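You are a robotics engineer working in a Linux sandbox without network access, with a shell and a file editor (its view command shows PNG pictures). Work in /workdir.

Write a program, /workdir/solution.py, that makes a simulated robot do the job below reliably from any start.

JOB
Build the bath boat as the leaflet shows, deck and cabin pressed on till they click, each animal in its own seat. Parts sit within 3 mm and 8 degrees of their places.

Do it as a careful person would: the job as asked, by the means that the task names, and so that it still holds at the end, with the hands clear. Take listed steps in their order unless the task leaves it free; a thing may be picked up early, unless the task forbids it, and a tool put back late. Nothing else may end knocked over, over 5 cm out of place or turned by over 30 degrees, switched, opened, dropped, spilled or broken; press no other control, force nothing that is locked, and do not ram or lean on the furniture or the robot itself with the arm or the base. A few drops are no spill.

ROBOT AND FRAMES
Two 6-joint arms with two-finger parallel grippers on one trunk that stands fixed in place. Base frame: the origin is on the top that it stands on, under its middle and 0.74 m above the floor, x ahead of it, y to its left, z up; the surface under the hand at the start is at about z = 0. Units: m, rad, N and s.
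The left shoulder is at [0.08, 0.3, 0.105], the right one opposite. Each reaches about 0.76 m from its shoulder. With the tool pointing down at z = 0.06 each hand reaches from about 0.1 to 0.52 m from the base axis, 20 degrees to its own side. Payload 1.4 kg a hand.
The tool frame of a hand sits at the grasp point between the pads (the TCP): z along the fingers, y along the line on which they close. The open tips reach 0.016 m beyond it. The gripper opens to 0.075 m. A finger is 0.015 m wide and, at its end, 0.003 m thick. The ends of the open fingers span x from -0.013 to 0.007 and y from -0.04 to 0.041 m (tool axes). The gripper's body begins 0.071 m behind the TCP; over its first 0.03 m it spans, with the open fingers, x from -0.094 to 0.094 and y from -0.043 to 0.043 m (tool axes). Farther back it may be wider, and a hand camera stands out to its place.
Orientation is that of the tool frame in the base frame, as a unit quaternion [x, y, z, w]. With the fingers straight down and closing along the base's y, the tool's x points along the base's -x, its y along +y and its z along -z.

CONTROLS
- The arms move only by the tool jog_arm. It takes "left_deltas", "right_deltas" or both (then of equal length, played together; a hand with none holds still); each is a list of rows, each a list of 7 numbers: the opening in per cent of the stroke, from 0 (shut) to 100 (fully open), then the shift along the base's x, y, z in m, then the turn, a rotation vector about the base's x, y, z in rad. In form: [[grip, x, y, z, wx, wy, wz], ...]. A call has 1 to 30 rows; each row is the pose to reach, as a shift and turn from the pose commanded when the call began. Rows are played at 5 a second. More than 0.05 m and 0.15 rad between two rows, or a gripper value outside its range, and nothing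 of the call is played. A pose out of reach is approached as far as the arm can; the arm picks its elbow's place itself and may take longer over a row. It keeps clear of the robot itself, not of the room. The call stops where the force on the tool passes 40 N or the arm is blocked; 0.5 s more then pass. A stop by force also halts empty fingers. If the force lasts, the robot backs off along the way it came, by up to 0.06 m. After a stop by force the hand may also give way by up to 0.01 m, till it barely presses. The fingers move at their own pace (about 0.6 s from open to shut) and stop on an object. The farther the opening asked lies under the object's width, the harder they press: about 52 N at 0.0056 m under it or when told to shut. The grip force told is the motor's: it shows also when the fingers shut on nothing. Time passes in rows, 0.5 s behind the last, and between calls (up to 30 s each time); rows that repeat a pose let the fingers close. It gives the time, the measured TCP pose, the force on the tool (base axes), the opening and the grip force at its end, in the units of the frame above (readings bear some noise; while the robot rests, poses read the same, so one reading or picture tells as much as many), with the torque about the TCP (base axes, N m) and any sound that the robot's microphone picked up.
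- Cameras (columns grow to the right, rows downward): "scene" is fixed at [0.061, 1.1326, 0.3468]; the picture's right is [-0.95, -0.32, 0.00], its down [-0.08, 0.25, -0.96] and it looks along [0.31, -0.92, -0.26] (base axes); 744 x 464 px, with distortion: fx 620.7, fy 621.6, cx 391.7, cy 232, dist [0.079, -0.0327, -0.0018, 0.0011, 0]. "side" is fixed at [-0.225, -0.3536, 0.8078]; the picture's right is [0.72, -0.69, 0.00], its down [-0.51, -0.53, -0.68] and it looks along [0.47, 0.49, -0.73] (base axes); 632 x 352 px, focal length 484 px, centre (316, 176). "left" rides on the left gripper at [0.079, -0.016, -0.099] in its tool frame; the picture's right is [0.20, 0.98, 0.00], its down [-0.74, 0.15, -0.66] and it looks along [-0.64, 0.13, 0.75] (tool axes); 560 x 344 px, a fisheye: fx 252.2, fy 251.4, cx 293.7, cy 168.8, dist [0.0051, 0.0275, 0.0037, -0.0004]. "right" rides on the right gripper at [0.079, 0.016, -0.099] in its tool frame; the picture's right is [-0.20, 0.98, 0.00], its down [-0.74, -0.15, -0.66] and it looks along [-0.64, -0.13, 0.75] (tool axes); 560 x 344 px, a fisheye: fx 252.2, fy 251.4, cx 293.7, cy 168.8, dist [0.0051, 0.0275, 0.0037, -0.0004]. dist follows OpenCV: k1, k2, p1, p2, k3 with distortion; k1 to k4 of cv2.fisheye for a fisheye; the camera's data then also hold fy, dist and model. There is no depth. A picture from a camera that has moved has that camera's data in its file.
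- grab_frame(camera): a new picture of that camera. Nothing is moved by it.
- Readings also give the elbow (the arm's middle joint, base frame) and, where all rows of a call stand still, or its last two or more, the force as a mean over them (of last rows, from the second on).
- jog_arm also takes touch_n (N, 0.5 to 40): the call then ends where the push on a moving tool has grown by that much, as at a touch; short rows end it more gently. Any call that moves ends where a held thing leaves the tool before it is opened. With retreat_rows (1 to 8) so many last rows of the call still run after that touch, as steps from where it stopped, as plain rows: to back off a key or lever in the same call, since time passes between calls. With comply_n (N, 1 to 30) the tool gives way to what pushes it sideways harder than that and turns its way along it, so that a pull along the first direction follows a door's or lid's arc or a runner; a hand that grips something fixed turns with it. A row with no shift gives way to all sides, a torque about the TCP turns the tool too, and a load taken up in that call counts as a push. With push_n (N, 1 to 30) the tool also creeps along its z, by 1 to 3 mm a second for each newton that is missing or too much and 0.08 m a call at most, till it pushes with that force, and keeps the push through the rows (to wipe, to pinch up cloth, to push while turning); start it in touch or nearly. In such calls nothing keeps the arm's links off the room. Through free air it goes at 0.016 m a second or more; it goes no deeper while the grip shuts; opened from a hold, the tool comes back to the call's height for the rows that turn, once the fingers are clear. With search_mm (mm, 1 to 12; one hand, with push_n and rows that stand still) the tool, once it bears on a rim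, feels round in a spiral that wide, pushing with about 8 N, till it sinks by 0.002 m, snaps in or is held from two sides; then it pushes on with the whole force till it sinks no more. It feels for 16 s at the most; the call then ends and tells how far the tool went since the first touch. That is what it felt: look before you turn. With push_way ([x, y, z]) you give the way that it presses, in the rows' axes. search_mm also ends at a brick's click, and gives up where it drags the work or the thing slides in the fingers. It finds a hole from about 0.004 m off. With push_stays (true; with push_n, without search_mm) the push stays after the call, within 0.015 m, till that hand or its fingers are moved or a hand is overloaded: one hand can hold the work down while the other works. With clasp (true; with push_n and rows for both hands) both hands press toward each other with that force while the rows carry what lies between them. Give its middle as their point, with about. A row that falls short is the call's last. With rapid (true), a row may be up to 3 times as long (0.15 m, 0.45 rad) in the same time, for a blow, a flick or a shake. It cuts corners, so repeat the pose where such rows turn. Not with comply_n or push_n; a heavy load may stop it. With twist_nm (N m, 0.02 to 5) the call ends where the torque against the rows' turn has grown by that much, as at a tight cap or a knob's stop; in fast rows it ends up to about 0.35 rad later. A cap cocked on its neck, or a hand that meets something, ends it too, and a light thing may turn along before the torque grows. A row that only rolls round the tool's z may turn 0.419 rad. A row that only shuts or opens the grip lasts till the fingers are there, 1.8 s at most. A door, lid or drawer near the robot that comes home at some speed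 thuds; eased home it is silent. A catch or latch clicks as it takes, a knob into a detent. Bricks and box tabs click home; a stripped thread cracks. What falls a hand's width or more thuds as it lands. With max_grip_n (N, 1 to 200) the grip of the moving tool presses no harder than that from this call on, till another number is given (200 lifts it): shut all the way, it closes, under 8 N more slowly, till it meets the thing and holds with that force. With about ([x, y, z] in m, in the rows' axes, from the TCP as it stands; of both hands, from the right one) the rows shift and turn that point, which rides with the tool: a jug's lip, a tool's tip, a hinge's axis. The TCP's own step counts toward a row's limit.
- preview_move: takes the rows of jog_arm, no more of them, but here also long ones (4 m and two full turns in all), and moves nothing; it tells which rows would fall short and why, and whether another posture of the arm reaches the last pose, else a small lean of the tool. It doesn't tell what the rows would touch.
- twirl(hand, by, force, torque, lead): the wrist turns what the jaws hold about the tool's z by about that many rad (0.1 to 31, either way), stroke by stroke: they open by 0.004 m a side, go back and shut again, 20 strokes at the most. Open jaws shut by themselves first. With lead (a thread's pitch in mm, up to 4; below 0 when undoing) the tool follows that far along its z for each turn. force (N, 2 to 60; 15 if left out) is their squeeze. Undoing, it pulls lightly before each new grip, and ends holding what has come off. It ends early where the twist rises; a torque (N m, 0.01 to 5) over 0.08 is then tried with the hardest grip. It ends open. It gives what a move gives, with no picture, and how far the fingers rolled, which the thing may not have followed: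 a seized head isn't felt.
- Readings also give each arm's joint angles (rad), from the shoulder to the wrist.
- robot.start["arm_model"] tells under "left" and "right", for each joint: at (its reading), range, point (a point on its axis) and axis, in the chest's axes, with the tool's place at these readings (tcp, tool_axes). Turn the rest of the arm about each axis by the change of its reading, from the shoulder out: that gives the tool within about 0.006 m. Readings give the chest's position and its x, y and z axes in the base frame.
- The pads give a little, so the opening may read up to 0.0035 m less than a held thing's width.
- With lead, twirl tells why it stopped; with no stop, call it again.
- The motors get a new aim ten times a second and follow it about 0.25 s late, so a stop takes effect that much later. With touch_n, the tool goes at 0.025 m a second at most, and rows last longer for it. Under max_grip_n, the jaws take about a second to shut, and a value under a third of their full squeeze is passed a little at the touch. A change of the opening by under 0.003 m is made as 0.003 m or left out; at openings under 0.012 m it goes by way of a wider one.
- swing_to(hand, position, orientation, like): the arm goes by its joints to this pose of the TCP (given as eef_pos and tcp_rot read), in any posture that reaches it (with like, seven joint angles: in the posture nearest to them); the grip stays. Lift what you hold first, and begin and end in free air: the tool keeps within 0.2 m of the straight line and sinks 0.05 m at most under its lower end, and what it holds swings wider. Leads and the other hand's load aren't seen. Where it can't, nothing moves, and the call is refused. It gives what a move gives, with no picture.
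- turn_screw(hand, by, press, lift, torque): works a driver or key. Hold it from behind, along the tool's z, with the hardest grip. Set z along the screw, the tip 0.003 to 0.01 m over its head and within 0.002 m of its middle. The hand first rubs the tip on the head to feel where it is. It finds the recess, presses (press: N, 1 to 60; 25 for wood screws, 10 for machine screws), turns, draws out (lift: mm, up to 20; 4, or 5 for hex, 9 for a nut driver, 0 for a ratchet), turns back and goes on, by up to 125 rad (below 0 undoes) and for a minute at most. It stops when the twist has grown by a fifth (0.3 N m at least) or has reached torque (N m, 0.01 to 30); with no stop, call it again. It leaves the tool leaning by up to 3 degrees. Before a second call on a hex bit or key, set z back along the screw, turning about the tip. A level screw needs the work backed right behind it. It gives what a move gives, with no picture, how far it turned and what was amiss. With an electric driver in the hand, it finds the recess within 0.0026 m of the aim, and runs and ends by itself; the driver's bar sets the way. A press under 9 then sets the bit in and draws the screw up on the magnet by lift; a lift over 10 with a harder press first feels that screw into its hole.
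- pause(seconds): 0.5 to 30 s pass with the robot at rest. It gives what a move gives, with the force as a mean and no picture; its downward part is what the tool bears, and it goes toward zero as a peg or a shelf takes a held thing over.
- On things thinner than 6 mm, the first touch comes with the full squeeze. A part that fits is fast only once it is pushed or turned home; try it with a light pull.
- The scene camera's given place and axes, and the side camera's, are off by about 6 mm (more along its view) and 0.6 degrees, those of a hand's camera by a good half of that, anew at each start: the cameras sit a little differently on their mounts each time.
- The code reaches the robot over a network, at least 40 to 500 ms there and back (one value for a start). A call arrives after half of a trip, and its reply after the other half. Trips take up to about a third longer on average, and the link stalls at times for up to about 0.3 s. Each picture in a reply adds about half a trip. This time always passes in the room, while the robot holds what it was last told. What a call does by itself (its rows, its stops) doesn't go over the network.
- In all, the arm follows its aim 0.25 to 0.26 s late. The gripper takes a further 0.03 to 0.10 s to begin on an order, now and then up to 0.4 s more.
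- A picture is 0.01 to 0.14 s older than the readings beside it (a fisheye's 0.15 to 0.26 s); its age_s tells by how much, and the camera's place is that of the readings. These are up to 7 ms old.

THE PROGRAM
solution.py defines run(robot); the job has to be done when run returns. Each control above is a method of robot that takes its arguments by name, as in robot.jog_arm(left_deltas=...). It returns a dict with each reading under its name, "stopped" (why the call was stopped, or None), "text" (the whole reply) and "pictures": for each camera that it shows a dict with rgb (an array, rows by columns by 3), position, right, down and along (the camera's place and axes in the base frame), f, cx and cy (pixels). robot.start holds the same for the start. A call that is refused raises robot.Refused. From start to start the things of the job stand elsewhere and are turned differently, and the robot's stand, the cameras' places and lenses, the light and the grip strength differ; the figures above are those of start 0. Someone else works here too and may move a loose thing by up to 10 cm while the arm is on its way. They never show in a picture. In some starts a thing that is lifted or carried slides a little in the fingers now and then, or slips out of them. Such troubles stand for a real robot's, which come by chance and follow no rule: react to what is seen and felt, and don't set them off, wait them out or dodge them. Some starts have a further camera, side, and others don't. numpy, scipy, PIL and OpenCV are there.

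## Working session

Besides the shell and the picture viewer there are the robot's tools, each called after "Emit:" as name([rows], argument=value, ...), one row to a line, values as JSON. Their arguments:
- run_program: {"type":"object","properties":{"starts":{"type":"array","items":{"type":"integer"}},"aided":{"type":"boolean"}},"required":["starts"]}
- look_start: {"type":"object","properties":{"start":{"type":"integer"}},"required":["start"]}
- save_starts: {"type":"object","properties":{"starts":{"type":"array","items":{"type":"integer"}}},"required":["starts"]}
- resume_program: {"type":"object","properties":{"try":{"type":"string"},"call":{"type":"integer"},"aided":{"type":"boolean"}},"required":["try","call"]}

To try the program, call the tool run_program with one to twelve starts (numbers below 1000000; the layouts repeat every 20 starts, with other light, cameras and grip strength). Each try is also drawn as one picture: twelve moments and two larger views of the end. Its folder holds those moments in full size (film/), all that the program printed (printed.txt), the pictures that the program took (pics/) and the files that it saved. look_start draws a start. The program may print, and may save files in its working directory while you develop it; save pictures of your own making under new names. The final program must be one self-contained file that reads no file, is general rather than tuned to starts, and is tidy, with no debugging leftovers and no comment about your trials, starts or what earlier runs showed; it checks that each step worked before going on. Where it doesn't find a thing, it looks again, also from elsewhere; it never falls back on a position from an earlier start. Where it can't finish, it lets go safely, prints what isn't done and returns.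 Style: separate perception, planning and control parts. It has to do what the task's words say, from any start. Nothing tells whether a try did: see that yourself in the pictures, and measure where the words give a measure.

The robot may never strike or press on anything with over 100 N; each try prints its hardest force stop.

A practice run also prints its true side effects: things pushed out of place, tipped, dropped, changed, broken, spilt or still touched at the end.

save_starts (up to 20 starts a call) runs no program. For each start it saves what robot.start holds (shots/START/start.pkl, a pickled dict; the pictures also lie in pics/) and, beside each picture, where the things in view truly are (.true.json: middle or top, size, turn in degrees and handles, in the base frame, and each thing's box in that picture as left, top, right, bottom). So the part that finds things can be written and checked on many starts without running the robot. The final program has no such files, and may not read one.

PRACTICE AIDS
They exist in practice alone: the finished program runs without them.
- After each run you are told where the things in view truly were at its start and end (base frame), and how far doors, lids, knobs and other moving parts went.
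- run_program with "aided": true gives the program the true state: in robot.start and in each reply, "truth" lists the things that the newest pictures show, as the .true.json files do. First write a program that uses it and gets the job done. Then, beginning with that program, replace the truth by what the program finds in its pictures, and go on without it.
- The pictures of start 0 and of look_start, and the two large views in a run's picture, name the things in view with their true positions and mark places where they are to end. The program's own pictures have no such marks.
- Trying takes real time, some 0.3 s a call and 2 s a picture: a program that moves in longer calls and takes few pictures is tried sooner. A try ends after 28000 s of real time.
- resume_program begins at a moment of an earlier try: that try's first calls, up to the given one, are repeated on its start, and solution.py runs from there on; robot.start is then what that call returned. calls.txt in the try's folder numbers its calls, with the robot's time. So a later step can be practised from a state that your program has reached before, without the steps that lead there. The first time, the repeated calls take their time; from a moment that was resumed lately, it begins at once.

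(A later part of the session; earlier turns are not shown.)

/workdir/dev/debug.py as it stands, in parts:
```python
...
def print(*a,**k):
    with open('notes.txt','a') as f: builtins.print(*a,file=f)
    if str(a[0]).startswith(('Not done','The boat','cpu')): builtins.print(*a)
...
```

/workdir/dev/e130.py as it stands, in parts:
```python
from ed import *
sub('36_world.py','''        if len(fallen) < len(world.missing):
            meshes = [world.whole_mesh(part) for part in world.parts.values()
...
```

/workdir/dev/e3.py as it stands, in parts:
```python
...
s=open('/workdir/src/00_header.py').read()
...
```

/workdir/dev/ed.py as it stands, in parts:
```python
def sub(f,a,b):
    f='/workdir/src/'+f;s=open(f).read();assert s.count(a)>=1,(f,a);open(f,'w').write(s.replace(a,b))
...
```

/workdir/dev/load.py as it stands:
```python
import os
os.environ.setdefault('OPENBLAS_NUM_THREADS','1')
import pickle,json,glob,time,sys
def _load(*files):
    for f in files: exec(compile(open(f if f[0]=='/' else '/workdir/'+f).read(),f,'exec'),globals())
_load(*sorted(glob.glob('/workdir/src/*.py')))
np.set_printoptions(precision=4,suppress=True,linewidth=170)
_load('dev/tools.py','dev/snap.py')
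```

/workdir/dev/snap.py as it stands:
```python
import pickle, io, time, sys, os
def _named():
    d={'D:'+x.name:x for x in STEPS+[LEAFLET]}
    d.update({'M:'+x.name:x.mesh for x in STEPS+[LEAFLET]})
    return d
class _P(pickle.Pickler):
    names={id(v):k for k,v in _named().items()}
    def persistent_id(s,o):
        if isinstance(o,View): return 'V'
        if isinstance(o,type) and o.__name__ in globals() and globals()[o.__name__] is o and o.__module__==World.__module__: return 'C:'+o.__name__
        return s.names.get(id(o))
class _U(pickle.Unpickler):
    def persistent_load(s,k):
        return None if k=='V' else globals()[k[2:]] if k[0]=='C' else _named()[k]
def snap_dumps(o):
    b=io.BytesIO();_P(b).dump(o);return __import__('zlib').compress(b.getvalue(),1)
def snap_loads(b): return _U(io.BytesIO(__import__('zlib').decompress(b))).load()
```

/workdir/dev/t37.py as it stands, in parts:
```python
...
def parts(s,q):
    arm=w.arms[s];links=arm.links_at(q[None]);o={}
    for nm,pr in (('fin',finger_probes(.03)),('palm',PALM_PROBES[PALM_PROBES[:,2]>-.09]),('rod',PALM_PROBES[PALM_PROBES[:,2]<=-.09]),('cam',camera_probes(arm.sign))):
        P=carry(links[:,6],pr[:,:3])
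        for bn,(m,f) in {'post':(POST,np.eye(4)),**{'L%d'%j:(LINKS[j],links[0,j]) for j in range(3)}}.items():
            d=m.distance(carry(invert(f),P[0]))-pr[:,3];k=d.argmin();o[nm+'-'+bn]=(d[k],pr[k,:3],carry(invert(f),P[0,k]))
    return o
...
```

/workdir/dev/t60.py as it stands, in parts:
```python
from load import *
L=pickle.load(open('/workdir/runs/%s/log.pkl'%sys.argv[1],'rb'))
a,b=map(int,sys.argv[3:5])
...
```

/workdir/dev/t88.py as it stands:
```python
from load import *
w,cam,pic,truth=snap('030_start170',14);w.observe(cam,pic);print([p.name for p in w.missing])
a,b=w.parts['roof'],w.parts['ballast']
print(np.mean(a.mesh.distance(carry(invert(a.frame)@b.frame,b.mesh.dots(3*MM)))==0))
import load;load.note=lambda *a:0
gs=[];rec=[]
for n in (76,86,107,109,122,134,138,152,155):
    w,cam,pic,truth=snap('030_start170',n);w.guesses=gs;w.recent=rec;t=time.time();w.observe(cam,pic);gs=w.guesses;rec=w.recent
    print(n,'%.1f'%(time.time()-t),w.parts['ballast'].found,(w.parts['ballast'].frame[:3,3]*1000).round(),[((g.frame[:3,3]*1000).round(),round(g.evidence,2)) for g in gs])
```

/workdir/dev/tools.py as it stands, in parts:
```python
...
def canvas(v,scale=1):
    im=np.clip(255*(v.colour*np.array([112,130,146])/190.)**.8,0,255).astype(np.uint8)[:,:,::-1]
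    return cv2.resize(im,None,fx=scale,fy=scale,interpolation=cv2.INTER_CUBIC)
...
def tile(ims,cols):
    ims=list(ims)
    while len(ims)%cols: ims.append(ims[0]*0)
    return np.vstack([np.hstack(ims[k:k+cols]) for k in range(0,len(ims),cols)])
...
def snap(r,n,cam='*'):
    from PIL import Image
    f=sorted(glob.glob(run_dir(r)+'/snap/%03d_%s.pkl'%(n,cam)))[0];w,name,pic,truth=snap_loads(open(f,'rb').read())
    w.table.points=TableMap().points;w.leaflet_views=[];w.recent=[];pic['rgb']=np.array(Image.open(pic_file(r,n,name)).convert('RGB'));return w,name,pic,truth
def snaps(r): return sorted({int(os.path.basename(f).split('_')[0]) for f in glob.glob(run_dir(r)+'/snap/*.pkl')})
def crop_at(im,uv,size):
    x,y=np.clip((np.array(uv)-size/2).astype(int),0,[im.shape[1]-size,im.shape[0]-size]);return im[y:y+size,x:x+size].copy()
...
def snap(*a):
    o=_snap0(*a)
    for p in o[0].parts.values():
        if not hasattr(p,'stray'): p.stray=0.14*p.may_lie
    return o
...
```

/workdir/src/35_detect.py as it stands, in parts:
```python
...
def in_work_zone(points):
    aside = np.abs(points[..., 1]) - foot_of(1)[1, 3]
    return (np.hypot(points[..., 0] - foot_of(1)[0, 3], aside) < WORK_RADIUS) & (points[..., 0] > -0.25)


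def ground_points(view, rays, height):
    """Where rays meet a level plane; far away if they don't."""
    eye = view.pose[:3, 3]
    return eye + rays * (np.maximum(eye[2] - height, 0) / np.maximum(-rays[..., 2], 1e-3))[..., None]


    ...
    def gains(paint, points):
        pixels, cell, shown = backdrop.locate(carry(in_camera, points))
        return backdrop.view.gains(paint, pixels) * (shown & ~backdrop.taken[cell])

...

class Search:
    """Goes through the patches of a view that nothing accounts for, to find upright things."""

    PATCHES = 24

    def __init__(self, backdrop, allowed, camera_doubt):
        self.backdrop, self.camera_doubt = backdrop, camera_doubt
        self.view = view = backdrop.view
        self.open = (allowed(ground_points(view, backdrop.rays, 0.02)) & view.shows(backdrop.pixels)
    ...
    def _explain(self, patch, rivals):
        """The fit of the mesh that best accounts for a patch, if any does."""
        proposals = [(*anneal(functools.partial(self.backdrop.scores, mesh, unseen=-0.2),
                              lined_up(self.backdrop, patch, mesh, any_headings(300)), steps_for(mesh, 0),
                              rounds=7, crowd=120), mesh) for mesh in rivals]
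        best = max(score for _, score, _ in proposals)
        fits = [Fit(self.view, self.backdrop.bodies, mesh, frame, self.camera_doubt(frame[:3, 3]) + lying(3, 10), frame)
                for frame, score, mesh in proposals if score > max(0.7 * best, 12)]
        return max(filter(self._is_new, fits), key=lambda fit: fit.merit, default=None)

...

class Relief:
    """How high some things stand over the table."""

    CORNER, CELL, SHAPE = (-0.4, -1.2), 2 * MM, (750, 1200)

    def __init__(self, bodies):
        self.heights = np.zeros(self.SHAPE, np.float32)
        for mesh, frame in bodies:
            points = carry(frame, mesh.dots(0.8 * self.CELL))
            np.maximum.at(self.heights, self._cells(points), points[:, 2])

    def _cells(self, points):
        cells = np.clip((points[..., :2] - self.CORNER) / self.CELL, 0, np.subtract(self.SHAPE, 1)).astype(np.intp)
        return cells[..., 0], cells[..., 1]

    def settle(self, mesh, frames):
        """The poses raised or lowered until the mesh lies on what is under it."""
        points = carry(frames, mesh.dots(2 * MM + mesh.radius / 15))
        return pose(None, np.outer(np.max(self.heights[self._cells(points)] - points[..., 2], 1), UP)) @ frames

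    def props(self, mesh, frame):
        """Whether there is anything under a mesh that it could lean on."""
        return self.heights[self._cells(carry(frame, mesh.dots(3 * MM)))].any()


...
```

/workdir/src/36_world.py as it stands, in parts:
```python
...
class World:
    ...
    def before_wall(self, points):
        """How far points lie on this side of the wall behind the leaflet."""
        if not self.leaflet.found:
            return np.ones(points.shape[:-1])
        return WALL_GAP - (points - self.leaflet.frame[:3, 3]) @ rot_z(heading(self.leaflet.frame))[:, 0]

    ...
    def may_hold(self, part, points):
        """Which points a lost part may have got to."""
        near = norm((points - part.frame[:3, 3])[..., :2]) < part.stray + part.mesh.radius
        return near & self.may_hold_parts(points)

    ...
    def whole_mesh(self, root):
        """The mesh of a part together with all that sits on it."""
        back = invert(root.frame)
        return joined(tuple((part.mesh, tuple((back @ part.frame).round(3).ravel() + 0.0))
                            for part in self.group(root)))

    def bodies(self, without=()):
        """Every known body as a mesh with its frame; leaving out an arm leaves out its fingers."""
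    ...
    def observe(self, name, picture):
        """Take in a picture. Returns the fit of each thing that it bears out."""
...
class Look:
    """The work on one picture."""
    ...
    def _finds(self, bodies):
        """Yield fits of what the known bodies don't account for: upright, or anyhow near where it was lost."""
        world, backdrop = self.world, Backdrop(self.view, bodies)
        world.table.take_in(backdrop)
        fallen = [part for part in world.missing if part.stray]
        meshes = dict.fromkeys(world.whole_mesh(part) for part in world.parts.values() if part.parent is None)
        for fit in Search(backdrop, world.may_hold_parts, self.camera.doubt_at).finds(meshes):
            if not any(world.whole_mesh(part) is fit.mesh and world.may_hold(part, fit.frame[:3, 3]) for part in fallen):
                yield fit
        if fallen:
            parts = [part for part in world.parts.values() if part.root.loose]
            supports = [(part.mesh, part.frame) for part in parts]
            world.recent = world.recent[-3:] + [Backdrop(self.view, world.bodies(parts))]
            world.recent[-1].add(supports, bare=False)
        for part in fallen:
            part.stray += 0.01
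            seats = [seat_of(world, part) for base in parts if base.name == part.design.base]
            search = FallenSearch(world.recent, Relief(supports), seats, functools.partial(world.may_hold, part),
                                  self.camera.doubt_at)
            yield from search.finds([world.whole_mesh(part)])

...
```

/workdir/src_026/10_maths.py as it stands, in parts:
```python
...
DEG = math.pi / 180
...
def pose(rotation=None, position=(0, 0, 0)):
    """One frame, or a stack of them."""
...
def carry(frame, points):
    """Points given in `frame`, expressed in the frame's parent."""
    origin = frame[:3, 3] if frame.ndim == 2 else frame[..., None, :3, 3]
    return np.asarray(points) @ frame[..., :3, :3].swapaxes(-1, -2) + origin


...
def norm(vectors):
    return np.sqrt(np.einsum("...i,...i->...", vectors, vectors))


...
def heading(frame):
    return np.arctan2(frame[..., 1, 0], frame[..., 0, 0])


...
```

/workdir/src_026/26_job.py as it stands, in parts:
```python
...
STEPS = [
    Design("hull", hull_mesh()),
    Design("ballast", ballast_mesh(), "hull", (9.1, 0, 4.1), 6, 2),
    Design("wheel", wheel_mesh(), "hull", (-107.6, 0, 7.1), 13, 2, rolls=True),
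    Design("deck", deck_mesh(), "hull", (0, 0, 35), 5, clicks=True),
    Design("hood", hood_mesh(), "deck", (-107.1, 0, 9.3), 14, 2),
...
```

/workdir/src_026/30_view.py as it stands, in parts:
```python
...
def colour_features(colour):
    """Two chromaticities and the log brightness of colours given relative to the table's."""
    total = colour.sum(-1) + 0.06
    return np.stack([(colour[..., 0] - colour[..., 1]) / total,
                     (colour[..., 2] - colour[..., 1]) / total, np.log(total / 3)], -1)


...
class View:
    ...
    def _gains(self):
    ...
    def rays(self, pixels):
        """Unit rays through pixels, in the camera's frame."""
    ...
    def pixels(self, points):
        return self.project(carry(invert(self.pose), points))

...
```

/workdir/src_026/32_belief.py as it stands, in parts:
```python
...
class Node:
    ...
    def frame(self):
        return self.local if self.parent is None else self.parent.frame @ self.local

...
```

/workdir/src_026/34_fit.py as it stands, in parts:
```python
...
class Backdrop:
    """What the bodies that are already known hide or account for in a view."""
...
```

```bash
cd /workdir/dev; cat > t89.py <<'E'
from load import *
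import load;load.note=lambda *a:0
ims=[]
for n in (6,11,109,138,231,243):
    w,cam,pic,truth=snap('030_start170',n)
    t=[x for x in truth or [] if 'ballast' in x['name']]
    k=w.observe(cam,pic);v=k.view
    print(n,t and t[0]['centre'],'wall',w.before_wall(np.array([0.31,-0.722,0.])).round(3),in_work_zone(np.array([0.31,-0.722,0.])),(w.leaflet.frame[:3,3]).round(3),heading(w.leaflet.frame)/DEG)
    im=canvas(v,2);im=crop_at(im,v.pixels(np.array([0.31,-0.722,0.006]))*2,360);cv2.putText(im,str(n),(5,22),0,.7,(255,255,255),2);ims.append(im)
cv2.imwrite('v/a.png',tile(ims,3))
E
python3 t89.py
```

```text
6 [0.31, -0.722, 0.008] wall 0.464 True [ 0.609 -0.289 -0.   ] 4.010242597689659
11 [0.31, -0.722, 0.008] wall 0.376 True [ 0.445 -0.924  0.   ] -62.9852507279329
109 [0.31, -0.722, 0.008] wall 0.424 True [ 0.622 -0.294 -0.   ] -3.0742168561294356
138 [0.31, -0.722, 0.008] wall 0.425 True [ 0.621 -0.293 -0.   ] -2.8120496496812697
231 [0.31, -0.722, 0.008] wall 0.427 True [ 0.618 -0.286 -0.   ] -2.0864689975163357
243 [0.31, -0.722, 0.008] wall 0.427 True [ 0.618 -0.286 -0.   ] -2.059008207446467
```

View /workdir/dev/v/a.png

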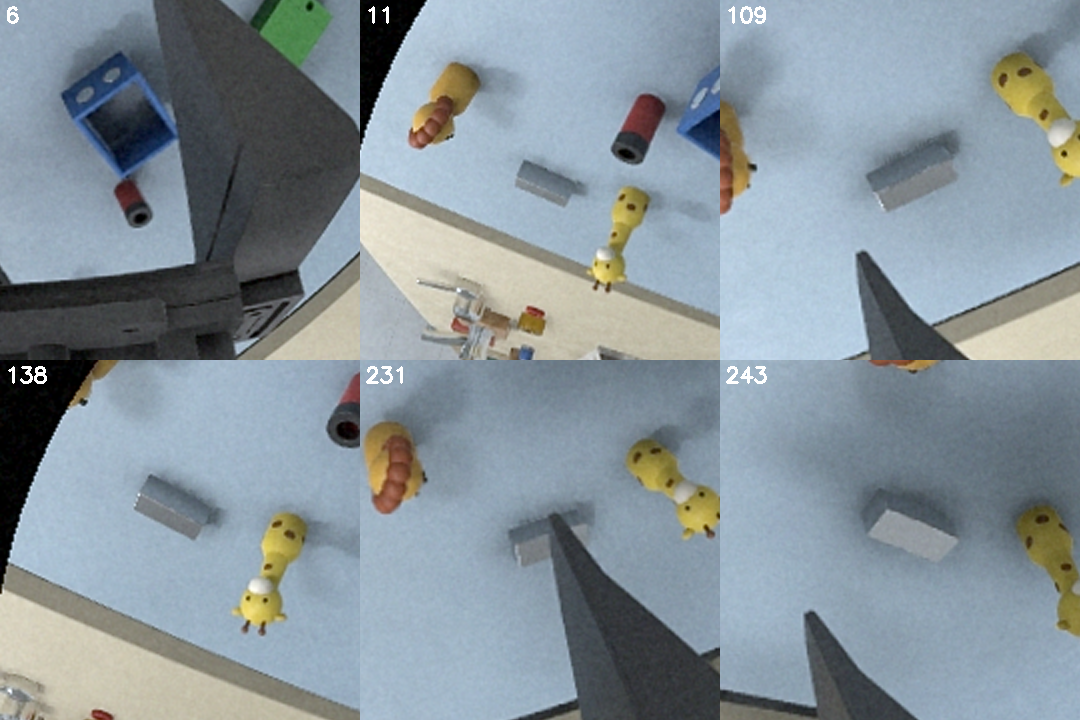

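```bash
cd /workdir/dev; cat ../src/28_palette.py; cat > t90.py <<'E'
from load import *
import load;load.note=lambda *a:0
oe=Search._explain
def ex(s,patch,rivals):
    c=ground_points(s.view,s.backdrop.rays[patch],0.01).mean(0)
    f=oe(s,patch,rivals)
    if norm(c[:2]-(0.31,-0.722))<0.05: print('   patch',patch.sum(),c.round(3),[next(d.name for d in STEPS if d.mesh is m) for m in rivals],f and (f.support,f.fill,f.weight))
    return f
Search._explain=ex
ims=[]
for n in (11,109,138,243):
    w,cam,pic,truth=snap('030_start170',n);w.parts['ballast'].found=False;w.parts['ballast'].stray=0
    k=w.observe(cam,pic);v=k.view;print(n,w.cameras[cam].white)
    px=v.pixels(np.array([0.31,-0.722,0.016]));p=px.round().astype(int)
    print(' colour',v.rgb[p[1],p[0]],colour_features(v.colour[p[1],p[0]]),'gains steel %.2f table %.2f'%(v.gains(STEEL,p),v.gains(TABLE,p)))
    for g in (STEEL,TABLE):
        im=np.repeat(((v._gains[g]+1)*127).astype(np.uint8)[...,None],3,2);im=cv2.resize(im,None,fx=2,fy=2);ims.append(crop_at(im,px*2,300))
cv2.imwrite('v/a.png',tile(ims,4))
E
python3 t90.py; grep -n -A6 "def ballast" ../src/22_shapes.py
```

```text
# ======================================================================================
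# Models: the paints, relative to the colour of the table
# ======================================================================================

PAINTS = np.array([  # mean and spread of the three colour features, and their correlations
    (0.001, 0.000, -0.12, 0.007, 0.005, 0.21, 0.00, 0.00, 0.00),  # table
    (0.445, -0.023, -0.93, 0.105, 0.016, 0.30, -0.65, -0.15, -0.10),  # red
    (0.049, -0.038, 0.10, 0.009, 0.007, 0.25, -0.35, 0.00, 0.10),  # white
    (0.140, -0.242, -0.45, 0.024, 0.046, 0.33, -0.80, -0.40, 0.45),  # yellow
    (0.112, -0.230, -0.28, 0.014, 0.030, 0.28, -0.55, 0.00, 0.10),  # lemon
    (0.169, -0.197, -0.43, 0.017, 0.024, 0.27, -0.65, 0.30, -0.15),  # ochre
    (0.290, -0.104, -0.78, 0.040, 0.028, 0.28, -0.50, 0.00, 0.20),  # brown
    (0.330, -0.117, -0.50, 0.055, 0.024, 0.31, -0.20, -0.30, -0.20),  # orange
    (-0.195, -0.250, -0.58, 0.038, 0.040, 0.28, 0.85, 0.30, 0.10),  # green
    (-0.124, 0.192, -0.98, 0.035, 0.046, 0.37, -0.80, 0.40, -0.50),  # blue
    (0.115, 0.170, -0.95, 0.032, 0.052, 0.52, 0.25, 0.00, -0.20),  # purple
    (0.035, -0.015, -1.35, 0.038, 0.017, 0.38, -0.10, -0.20, 0.00),  # black
    (0.036, -0.026, -0.08, 0.012, 0.008, 0.38, -0.50, 0.00, 0.00),  # steel
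    (-0.015, 0.003, -0.25, 0.016, 0.010, 0.26, -0.20, 0.10, -0.10),  # glass
    (0.052, -0.045, 0.05, 0.016, 0.014, 0.30, -0.35, 0.00, 0.10),  # printed paper
    (0.020, -0.005, -0.55, 0.100, 0.050, 0.40, 0.00, 0.00, 0.00),  # steel that mirrors the ground
    (0.100, -0.024, -0.25, 0.045, 0.008, 0.38, 0.00, 0.00, 0.00),  # steel that mirrors some of the hull
])
PAINT_MEAN = PAINTS[:, :3]
PAINT_SHARPNESS = np.linalg.inv([np.array([(1, a, b), (a, 1, c), (b, c, 1)]) * np.outer(spreads, spreads)
                                 for *spreads, a, b, c in PAINTS[:, 3:]])
ANY_COLOUR = 12.0  # the likelihood of a colour that belongs to none of the paints
LENS_CIRCLE = 292  # px; a fisheye picture is black beyond it

11 [131.8465 144.4783 149.7388]
 colour [89. 93. 92.] [ 0.0157 -0.0147 -0.4089] gains steel 0.81 table 0.94
   patch 35 [ 0.318 -0.725  0.01 ] ['ballast', 'deck', 'roof', 'aft funnel', 'lifebuoy'] (np.float64(0.5723559138104144), np.float32(0.5971674), np.float64(1.56))
109 [131.8465 144.4783 149.7388]
 colour [95. 96. 91.] [ 0.0273 -0.0276 -0.3794] gains steel 1.00 table -0.07
   patch 23 [ 0.317 -0.728  0.01 ] ['ballast', 'deck', 'roof', 'aft funnel', 'lifebuoy'] None
138 [131.8465 144.4783 149.7388]
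 colour [87. 86. 83.] [ 0.0346 -0.0219 -0.473 ] gains steel 1.00 table -0.09
   patch 44 [ 0.316 -0.723  0.01 ] ['ballast', 'deck', 'roof', 'aft funnel', 'lifebuoy'] (np.float64(0.5376596070246249), np.float32(0.63451964), np.float64(1.56))
243 [131.8465 144.4783 149.7388]
 colour [113. 115. 109.] [ 0.025  -0.0279 -0.2062] gains steel 1.00 table 0.12
34:def ballast_mesh():
35-    outline = centred(43.2, 17)
36-    return Mesh([loft([at_height(outline, 0), at_height(outline, 15.8)], np.array([[MIRROR, MIRROR, STEEL]]).T)])
37-
38-
39-def wheel_mesh():
40-    half = [(2.9, 44.6), (2.9, 36.8), (5.9, 36.8), (5.9, 21), (22.8, 21), (22.8, 18)]
```

View /workdir/dev/v/a.png

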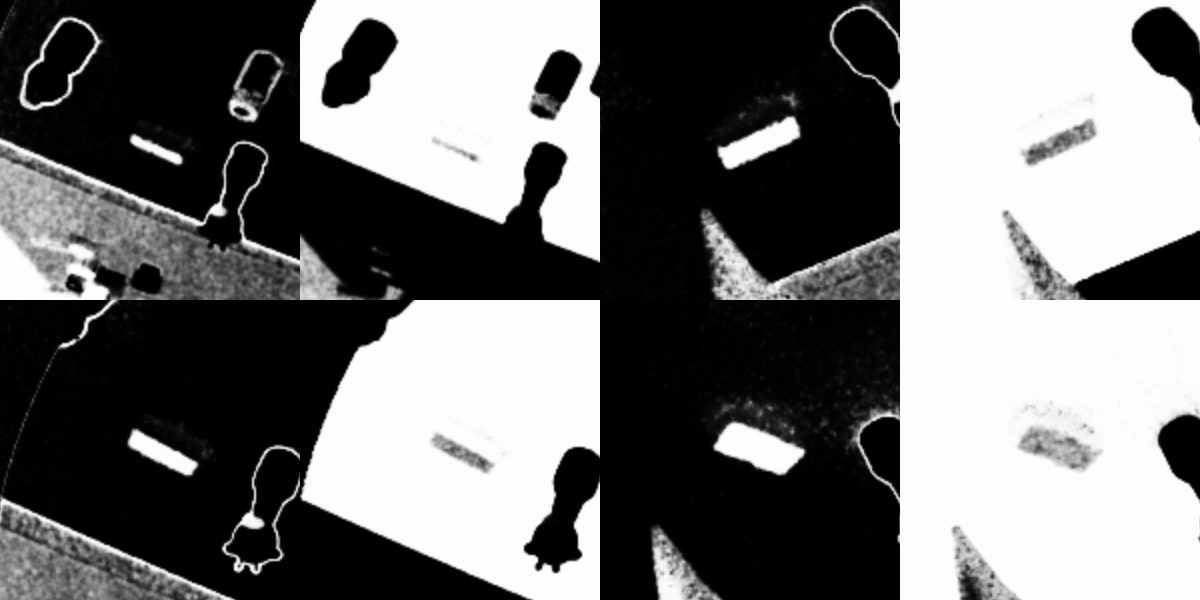

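```bash
cd /workdir/dev; cat > t90.py <<'E'
from load import *
import load;load.note=lambda *a:0
nm=lambda m:next(d.name for d in STEPS if d.mesh is m)
oe=Search._explain;oi=Search._is_new
def isn(s,f):
    r=oi(s,f);s.dbg.append('%s sup %.2f fill %.2f tab %.2f'%(nm(f.mesh),f.support,f.fill,f.on_table));return r
def ex(s,patch,rivals):
    c=ground_points(s.view,s.backdrop.rays[patch],0.01).mean(0);s.dbg=[]
    f=oe(s,patch,rivals)
    print('   patch',patch.sum(),c.round(3),len(rivals),f and nm(f.mesh),s.dbg if norm(c[:2]-(0.31,-0.722))<0.05 else '')
    return f
Search._explain=ex;Search._is_new=isn
for n in (109,243):
    w,cam,pic,truth=snap('030_start170',n);w.parts['ballast'].found=False;w.parts['ballast'].stray=0
    k=w.observe(cam,pic);v=k.view;print(n,v.pose[:3,3])
    b=Backdrop(v,w.bodies());px=v.pixels(np.array([0.31,-0.722,0.016]));j,i=(px//3).astype(int)
    print(b.taken[i-4:i+5,j-8:j+9].astype(int));print((v.gains(TABLE,b.pixels)<0.5)[i-4:i+5,j-8:j+9].astype(int))
E
python3 t90.py
```

```text
   patch 577 [-0.177 -0.613  0.01 ] 5 None 
   patch 421 [ 0.096 -0.974  0.01 ] 4 None 
   patch 276 [ 0.407 -0.936  0.01 ] 5 None 
   patch 35 [ 0.318 -0.725  0.01 ] 5 None ['deck sup 0.05 fill 0.66 tab 0.38']
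   patch 8 [-0.121 -0.772  0.01 ] 4 None 
   patch 5 [ 0.23 -0.64  0.01] 4 None 
   patch 5 [ 0.387 -0.672  0.01 ] 5 None 
   patch 4 [ 0.367 -0.68   0.01 ] 4 None 
109 [ 0.2919 -0.5178  0.1875]
[[0 0 0 0 0 0 0 0 0 0 0 0 0 0 0 0 0]
 [0 0 0 0 0 0 0 0 0 0 0 0 0 0 0 0 0]
 [0 0 0 0 0 0 0 0 0 0 0 0 0 0 0 0 0]
 [0 0 0 0 0 0 0 0 0 0 0 0 0 0 0 0 0]
 [0 0 0 0 0 0 0 0 0 0 0 0 0 0 0 0 0]
 [0 0 0 0 0 0 0 0 0 0 0 0 0 0 0 0 0]
 [0 0 0 0 0 0 0 0 0 0 0 0 0 0 0 0 0]
 [0 0 0 0 0 0 0 0 0 0 0 0 0 0 0 0 0]
 [0 0 0 0 0 0 0 0 0 0 0 0 0 0 0 0 0]]
[[0 0 0 0 0 0 0 0 0 0 0 0 1 1 1 1 0]
 [0 0 0 0 0 0 0 0 0 0 1 1 1 1 1 1 0]
 [0 0 0 0 0 0 0 0 1 1 1 1 1 1 1 0 0]
 [0 0 0 0 0 0 1 1 1 1 1 1 0 0 0 0 0]
 [0 0 0 0 0 1 1 1 1 1 1 0 0 0 0 0 0]
 [0 0 0 0 0 1 1 1 0 0 0 0 0 0 0 0 0]
 [0 0 0 0 0 1 0 0 0 0 0 0 0 0 0 0 0]
 [0 0 0 0 0 0 0 0 0 0 0 0 0 0 0 0 0]
 [0 0 0 0 0 0 0 0 0 0 0 0 0 0 0 0 0]]
   patch 1012 [-0.037 -0.958  0.01 ] 4 None 
   patch 466 [ 0.271 -0.971  0.01 ] 5 None 
   patch 60 [ 0.256 -0.899  0.01 ] 2 None 
   patch 44 [ 0.316 -0.723  0.01 ] 5 None ['deck sup 0.04 fill 0.47 tab 0.22']
   patch 28 [ 0.113 -0.898  0.01 ] 2 None 
   patch 5 [ 0.367 -0.978  0.01 ] 2 None 
   patch 5 [ 0.542 -0.9    0.01 ] 1 None 
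   patch 4 [ 0.39  -0.987  0.01 ] 2 None 
   patch 4 [ 0.422 -0.988  0.01 ] 2 None 
243 [ 0.1683 -0.6142  0.182 ]
[[0 0 0 0 0 0 0 0 0 0 0 0 0 0 0 0 0]
 [0 0 0 0 0 0 0 0 0 0 0 0 0 0 0 0 0]
 [0 0 0 0 0 0 0 0 0 0 0 0 0 0 0 0 0]
 [0 0 0 0 0 0 0 0 0 0 0 0 0 0 0 0 0]
 [0 0 0 0 0 0 0 0 0 0 0 0 0 0 0 0 0]
 [0 0 0 0 0 0 0 0 0 0 0 0 0 0 0 0 0]
 [0 0 0 0 0 0 0 0 0 0 0 0 0 0 0 0 0]
 [0 0 0 0 0 0 0 0 0 0 0 0 0 0 0 0 0]
 [0 0 0 0 0 0 0 0 0 0 0 0 0 0 0 0 0]]
[[0 0 0 0 0 0 0 0 0 0 0 0 0 0 0 0 0]
 [0 0 0 0 1 1 1 1 1 0 0 0 0 0 0 0 0]
 [0 0 0 1 1 1 0 1 1 0 1 1 0 0 0 0 0]
 [0 0 0 1 1 1 1 1 1 1 1 1 1 0 0 0 0]
 [0 0 0 0 1 1 1 1 1 0 1 0 1 1 0 0 0]
 [0 0 0 0 0 0 0 1 1 1 1 1 0 1 1 0 0]
 [0 0 0 0 0 0 0 0 0 0 1 1 0 1 1 0 0]
 [0 0 0 0 0 0 0 0 0 0 0 1 1 1 0 0 0]
 [0 0 0 0 0 0 0 0 0 0 0 0 0 0 0 0 0]]
```

```bash
cd /workdir/dev; cat > t91.py <<'E'
# detection regression: t91.py old|new
from load import *
import load;load.note=lambda *a:0
nm=lambda m:next((d.name for d in STEPS if d.mesh is m),'?').split()[-1]
if sys.argv[1]=='new':
    import inspect,textwrap
    src=textwrap.dedent(''.join(open('/workdir/src/35_detect.py').readlines()))
    a=src.index('class Search:');b=src.index('class Relief')
    exec(src[a:b].replace('best = max(score for _, score, _ in proposals)','best = min(max(score for _, score, _ in proposals), patch.sum() * Backdrop.STRIDE ** 2)'),load.__dict__)
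oa=Look._add_sighting;out=[]
def ad(s,fit,reach):
    c=carry(fit.frame,fit.mesh.middle)
    d=min([norm((np.array(x['centre'])-c)[:2]) for x in TR if nm(fit.mesh) in x['name']] or [9])
    out.append((r,n,nm(fit.mesh),round(d,3),round(float(fit.weight),2)));return oa(s,fit,reach)
Look._add_sighting=ad;t0=time.process_time()
for r in sorted(os.path.basename(x) for x in glob.glob('/workdir/runs/030_*')+glob.glob('/workdir/runs/029_*')+glob.glob('/workdir/runs/027_*')):
    if not os.path.exists('/workdir/runs/%s/log.pkl'%r): continue
    log=pickle.load(open('/workdir/runs/%s/log.pkl'%r,'rb'));TR={}
    for e in log[:30]:
        for x in e[3].get('truth',[]): TR.setdefault(x['name'],x)
    TR=list(TR.values())
    for n in sorted(set(snaps(r))):
        if n==0 or n>22: continue
        w,cam,pic,truth=snap(r,n)
        if not w.missing: continue
        w.observe(cam,pic)
pickle.dump(out,open('/tmp/det_%s.pkl'%sys.argv[1],'wb'))
good=[o for o in out if o[3]<0.03];bad=[o for o in out if o[3]>=0.03]
print(sys.argv[1],'good',len(good),'weight',sum(o[4] for o in good),'ballast',sum(o[2]=='ballast' for o in good),'bad',len(bad),sum(o[4] for o in bad),'cpu',time.process_time()-t0)
print([o for o in bad if o[4]>0.3])
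E
(python3 t91.py old > /tmp/o.txt 2>&1 &) ; python3 t91.py new > /tmp/n.txt 2>&1; sleep 20; cat /tmp/o.txt /tmp/n.txt
```

```text
old good 181 weight 197.72 ballast 22 bad 58 29.64 cpu 183.54195504799998
[('027_start146', 2, 'ballast', np.float64(0.328), 0.4), ('027_start147', 8, 'ballast', np.float64(0.304), 0.35), ('027_start152', 2, 'funnel', np.float64(0.119), 1.48), ('027_start152', 5, 'ballast', np.float64(0.262), 0.45), ('027_start155', 2, 'funnel', np.float64(0.141), 0.36), ('027_start155', 2, 'ballast', np.float64(0.747), 0.44), ('029_start164', 3, 'funnel', np.float64(0.348), 1.56), ('029_start168', 4, 'ballast', np.float64(0.448), 0.35), ('029_start168', 10, 'ballast', np.float64(0.282), 0.56), ('029_start168', 10, 'ballast', np.float64(0.101), 0.37), ('029_start168', 10, 'ballast', np.float64(0.306), 0.44), ('030_start161', 2, 'ballast', np.float64(0.402), 1.37), ('030_start161', 7, 'funnel', np.float64(0.179), 1.16), ('030_start161', 16, 'funnel', np.float64(0.703), 0.35), ('030_start163', 4, 'ballast', np.float64(0.325), 0.53), ('030_start163', 12, 'ballast', np.float64(0.366), 0.45), ('030_start165', 2, 'ballast', np.float64(0.495), 0.78), ('030_start165', 2, 'funnel', np.float64(0.209), 0.35), ('030_start165', 2, 'ballast', np.float64(0.529), 0.65), ('030_start165', 2, 'ballast', np.float64(0.565), 0.7), ('030_start165', 7, 'funnel', np.float64(0.253), 1.56), ('030_start169', 5, 'ballast', np.float64(0.235), 0.5), ('030_start169', 10, 'ballast', np.float64(0.585), 0.35), ('030_start170', 3, 'deck', np.float64(0.03), 1.56), ('030_start170', 3, 'wheel', np.float64(0.031), 1.2), ('030_start170', 3, 'ballast', np.float64(0.888), 1.19), ('030_start170', 9, 'ballast', np.float64(0.898), 1.3), ('030_start170', 9, 'ballast', np.float64(0.741), 0.73), ('030_start170',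 9, 'ballast', np.float64(0.593), 0.31), ('030_start177', 2, 'mast', np.float64(0.411), 0.52), ('030_start177', 2, 'ballast', np.float64(0.187), 0.32), ('030_start178', 2, 'funnel', np.float64(0.252), 1.34), ('030_start178', 5, 'funnel', np.float64(0.252), 1.41), ('030_start179', 18, 'ballast', np.float64(0.593), 0.34)]
new good 183 weight 199.13 ballast 22 bad 65 30.32 cpu 186.880403799
[('027_start146', 2, 'ballast', np.float64(0.328), 0.4), ('027_start147', 8, 'ballast', np.float64(0.304), 0.35), ('027_start152', 2, 'funnel', np.float64(0.119), 1.48), ('027_start152', 5, 'ballast', np.float64(0.262), 0.45), ('027_start155', 2, 'funnel', np.float64(0.141), 0.36), ('027_start155', 2, 'ballast', np.float64(0.747), 0.44), ('029_start164', 3, 'funnel', np.float64(0.348), 1.56), ('029_start168', 4, 'ballast', np.float64(0.448), 0.35), ('029_start168', 10, 'ballast', np.float64(0.282), 0.56), ('029_start168', 10, 'ballast', np.float64(0.101), 0.37), ('029_start168', 10, 'ballast', np.float64(0.306), 0.44), ('030_start161', 2, 'ballast', np.float64(0.402), 1.37), ('030_start161', 7, 'funnel', np.float64(0.179), 1.16), ('030_start161', 16, 'funnel', np.float64(0.703), 0.32), ('030_start163', 4, 'ballast', np.float64(0.325), 0.55), ('030_start163', 12, 'ballast', np.float64(0.366), 0.44), ('030_start165', 2, 'ballast', np.float64(0.529), 0.59), ('030_start165', 2, 'ballast', np.float64(0.495), 0.72), ('030_start165', 7, 'funnel', np.float64(0.253), 1.56), ('030_start169', 5, 'ballast', np.float64(0.235), 0.6), ('030_start170', 3, 'deck', np.float64(0.03), 1.56), ('030_start170', 3, 'wheel', np.float64(0.033), 1.2), ('030_start170', 3, 'ballast', np.float64(0.889), 0.78), ('030_start170', 9, 'ballast', np.float64(0.898), 1.29), ('030_start170', 9, 'ballast', np.float64(0.772), 0.4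), ('030_start177', 2, 'mast', np.float64(0.409), 0.48), ('030_start177', 13, 'roof', np.float64(0.488), 0.41), ('030_start178', 2, 'funnel', np.float64(0.252), 1.35), ('030_start178', 2, 'ballast', np.float64(0.402), 0.42), ('030_start178', 5, 'ballast', np.float64(0.322), 0.54), ('030_start178', 5, 'funnel', np.float64(0.253), 1.42), ('030_start179', 4, 'funnel', np.float64(0.331), 0.43)]
```

```bash
cd /workdir/dev; cat > e133.py <<'E'
from ed import *
sub('35_detect.py','''        best = max(score for _, score, _ in proposals)
''','''        best = min(max(score for _, score, _ in proposals), patch.sum() * Backdrop.STRIDE ** 2)
''')
sub('36_world.py','''            if not any(world.whole_mesh(part) is fit.mesh and world.may_hold(part, fit.frame[:3, 3]) for part in fallen):
''','''            if not any(world.may_hold(part, fit.frame[:3, 3]) for part in fallen if world.whole_mesh(part) is fit.mesh):
''')
E
PYTHONPATH=. python3 e133.py; awk 'length>120{print FILENAME": "FNR}' ../src/*; python3 t88.py; grep -v -e overrun -e rivals ../runs/030_start177/notes.txt | sed -n 10,90p
```

```text
../src/35_detect.py: 176
../src/36_world.py: 372
../src/52_skills.py: 246
../src/52_skills.py: 268
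    mistaken ballast for roof
['ballast', 'mast']
0.2891891891891892
76 4.3 False [224. 182.  -0.] [(array([536., -67.,   0.]), np.float64(0.21)), (array([ 353., -160.,   -0.]), np.float64(0.08))]
86 0.8 False [224. 182.  -0.] [(array([536., -67.,   0.]), np.float64(0.21)), (array([ 353., -160.,   -0.]), np.float64(0.08))]
107 3.2 False [224. 182.  -0.] [(array([ 353., -160.,   -0.]), np.float64(0.08)), (array([461.,  -9.,  23.]), np.float64(0.27))]
109 1.3 False [224. 182.  -0.] [(array([ 353., -160.,   -0.]), np.float64(0.08)), (array([461.,  -9.,  23.]), np.float64(0.27)), (array([ 316., -719.,    0.]), np.float64(1.56)), (array([-135., -772.,    1.]), np.float64(0.19))]
122 4.6 False [225. 182.  -0.] [(array([ 353., -160.,   -0.]), np.float64(0.08)), (array([461.,  -9.,  23.]), np.float64(0.27)), (array([ 316., -719.,    0.]), np.float64(1.36)), (array([-135., -772.,    1.]), np.float64(0.19))]
134 0.7 False [224. 182.  -0.] [(array([ 353., -160.,   -0.]), np.float64(0.08)), (array([461.,  -9.,  23.]), np.float64(0.27)), (array([ 316., -719.,    0.]), np.float64(0.8)), (array([-135., -772.,    1.]), np.float64(0.19))]
138 1.2 False [224. 182.  -0.] [(array([ 353., -160.,   -0.]), np.float64(0.08)), (array([461.,  -9.,  23.]), np.float64(0.27)), (array([ 316., -719.,    0.]), np.float64(2.06)), (array([-135., -772.,    1.]), np.float64(0.19))]
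152 7.1 False [224. 182.  -0.] [(array([ 353., -160.,   -0.]), np.float64(0.08)), (array([461.,  -9.,  23.]), np.float64(0.27)), (array([ 316., -719.,    0.]), np.float64(1.85)), (array([-135., -772.,    1.]), np.float64(0.19)), (array([547., -68.,   2.]), np.float64(0.46))]
155 5.2 False [224. 182.  -0.] [(array([ 353., -160.,   -0.]), np.float64(0.08)), (array([461.,  -9.,  23.]), np.float64(0.27)), (array([ 316., -719.,    0.]), np.float64(1.85)), (array([-135., -772.,    1.]), np.float64(0.19))]
    #16 l t69 0.7s fits:
    #19 l t77 1.7s fits:
    #22 l t86 1.0s fits:
    #25 r t96 2.4s fits:hul3,hoo6,gir4,whe4,lio5,bal3,lea7,fun5 NEW aft funnel
    #27 r t103 1.3s fits:fox4,fun5,lea3,fun5 NEW fore funnel
    #30 r t111 2.6s fits:hul4,dec3,lio3
    #33 r t121 1.7s fits:
    #36 l t131 1.9s fits:whe5,fox5,fun6,fun6,bal4,lea3,cab5 NEW cabin
    berth 28.7 113 [19.2 20.4 20.5]
    == hull hull l w24 tilt10 r0.40 c0.3 via(0.22,0.03)
    #39 l t147 0.8s fits:hoo5,dec5,whe4 DENIED hull
    #41 l t151 4.4s fits:hoo5,dec5,whe4 DENIED hull LOST hull
At the hull: the hull isn't seen where it was.
    mishap 
    #46 l t162 3.2s fits:dec4,hoo5,lif6,mas3,lea4
    #49 l t174 2.2s fits:hoo5,whe4,dec4,fox4,lea6
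    #51 l t178 2.5s fits:hoo6,dec4,lif4,mas5
    #53 l t185 3.1s fits:roo5,dec4,lif6,mas4,fox5,lea4 DENIED wheel
    #56 l t195 2.4s fits:cab3,gir4,lio6,fox4,fun3,fun4,hoo5,lea3
    #58 l t202 2.6s fits:cab5,whe4,bal3,fun5,fox5,fun6,lea2
    #61 l t215 0.1s fits:
    #63 l t218 0.1s fits:
    #65 r t221 0.1s fits:
    #68 l t227 3.2s fits:dec3,roo4,lif4,mas3,lea3
    #71 l t238 2.2s fits:dec4,whe4,hoo5,cab4,fox5,gir4,lio5,fun5,bal3,lea4,hul3 NEW hull
    berth 40.1 106 [19.5 20.8 20.8]
    == hull hull r w24 tilt20 r0.49 c0.5 via(0.22,0.03)
    #77 r t262 1.1s fits:hul3,hoo3,whe5,fox5,mas6,lif2,roo4,lea4
    #79 r t266 0.6s fits:hul3,hoo3,whe4,fox5,mas6,lea5
    pick error [2.1 1.2 23.4 | 0.2 0.4 0.0]
    #81 r t270 0.3s fits:hul3,hoo3,whe5,fox6,mas6,lea5
    pick error [0.2 0.8 0.7 | 0.2 0.1 0.0]
    width 0.0241 0.0245
    #84 r t274 0.4s fits:hul3,hoo3,whe4,fox5,mas7,lif2,lea5
    in hand [0.2 -0.1 0.6 | 0.1 0.2 -0.1]
    #87 r t281 1.1s fits:hul3,gir4,hoo4,lio5
    put [0.7 -0.1 0.4 | -0.2 -0.0 -0.1] 2.89
    #95 r t295 0.4s fits:hul3,hoo4,gir4,lio5,mas6
    == ballast ballast r w17 tilt0 r0.12 c4.0
    #99 r t309 0.6s fits:hul5,lio6,bal5,fun6
    recovered lion [-0.3 -3.3 -0.9 | 0.1 -0.1 1.3]
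    recovered aft funnel [-3.7 -3.6 -0.1 | -0.0 -0.0 -8.3]
    #101 r t313 0.3s fits:bal6,lio5,fun5
    pick error [14.1 9.4 44.2 | 2.3 3.0 0.9]
At the ballast: the right arm was stopped.
    mishap 
    == ballast ballast l w17 tilt45 r0.49 c9.1 via(0.47,0.15)
    #111 l t348 0.7s fits:gir4,fun5,fun6,bal4,lio5
    #113 l t352 0.1s fits:gir4,fun5,lio6,bal3
    pick error [2.1 1.6 18.5 | 0.4 0.4 0.0]
    #115 l t356 0.1s fits:gir3,fun5,bal3
    pick error [0.1 0.7 0.1 | 0.2 0.1 0.3]
    width 0.017 0.017
At the ballast: the left arm fell short.
    mishap 
    == ballast ballast l w17 tilt45 r0.49 c4.8 via(0.45,0.13)
    #123 l t372 0.6s fits:whe4,mas6,dec3,bal4,roo3,lif4,fox6,lea3
    put [10.6 -3.3 0.1 | -3.9 -3.9 0.4] 8.8
At the ballast: the left arm fell short.
    mishap 
    == ballast ballast l w17 tilt9 r0.42 c0.8
    #135 l t399 0.8s fits:whe4,mas6,bal4,roo4,lif5,lea3
    #137 l t404 0.2s fits:whe4,mas6,bal5,lif4,lea4
    pick error [10.3 16.2 8.3 | 1.0 1.3 0.7]
    #139 l t408 0.2s fits:whe4,mas6,bal5,lif5,lea4
    pick error [8.9 10.3 7.3 | 1.8 1.9 0.5]
    recovered ballast [-2.0 -8.0 2.8 | -9.3 0.3 -8.6]
    #141 l t412 0.3s fits:whe4,bal3,mas7,lea3
    pick error [10.7 2.0 6.7 | 7.2 1.5 7.5]
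At the ballast: the left arm was stopped.
    mishap 
    == ballast ballast l w43 tilt14 r0.43 c1.4
    #148 l t428 0.5s fits:dec4,hul5,whe4,bal4,gir2,lio4,fox6,lea5 DENIED hood
    #150 l t432 1.7s fits:dec4,hul5,bal5,whe3,gir3,lio5,fun6,lea3 DENIED hood LOST hood
    pick error [0.6 0.3 16.6 | 0.1 4.0 0.7]
    #152 l t437 1.3s fits:dec4,hul5,bal5,gir3,fun6,lea4
    pick error [0.1 1.3 0.7 | 0.1 2.8 0.6]
    width 0.0436 0.0432
    #155 l t442 1.7s fits:dec4,hul5,bal4,whe2,gir3,fun6,lio7,lea3
    in hand [-0.1 -0.1 0.9 | -3.4 -0.3 -0.6]
    shift ballast 2.8 0.45 0.47 [0.2 0.1 -1.1 | 6.9 -3.9 0.8]
```

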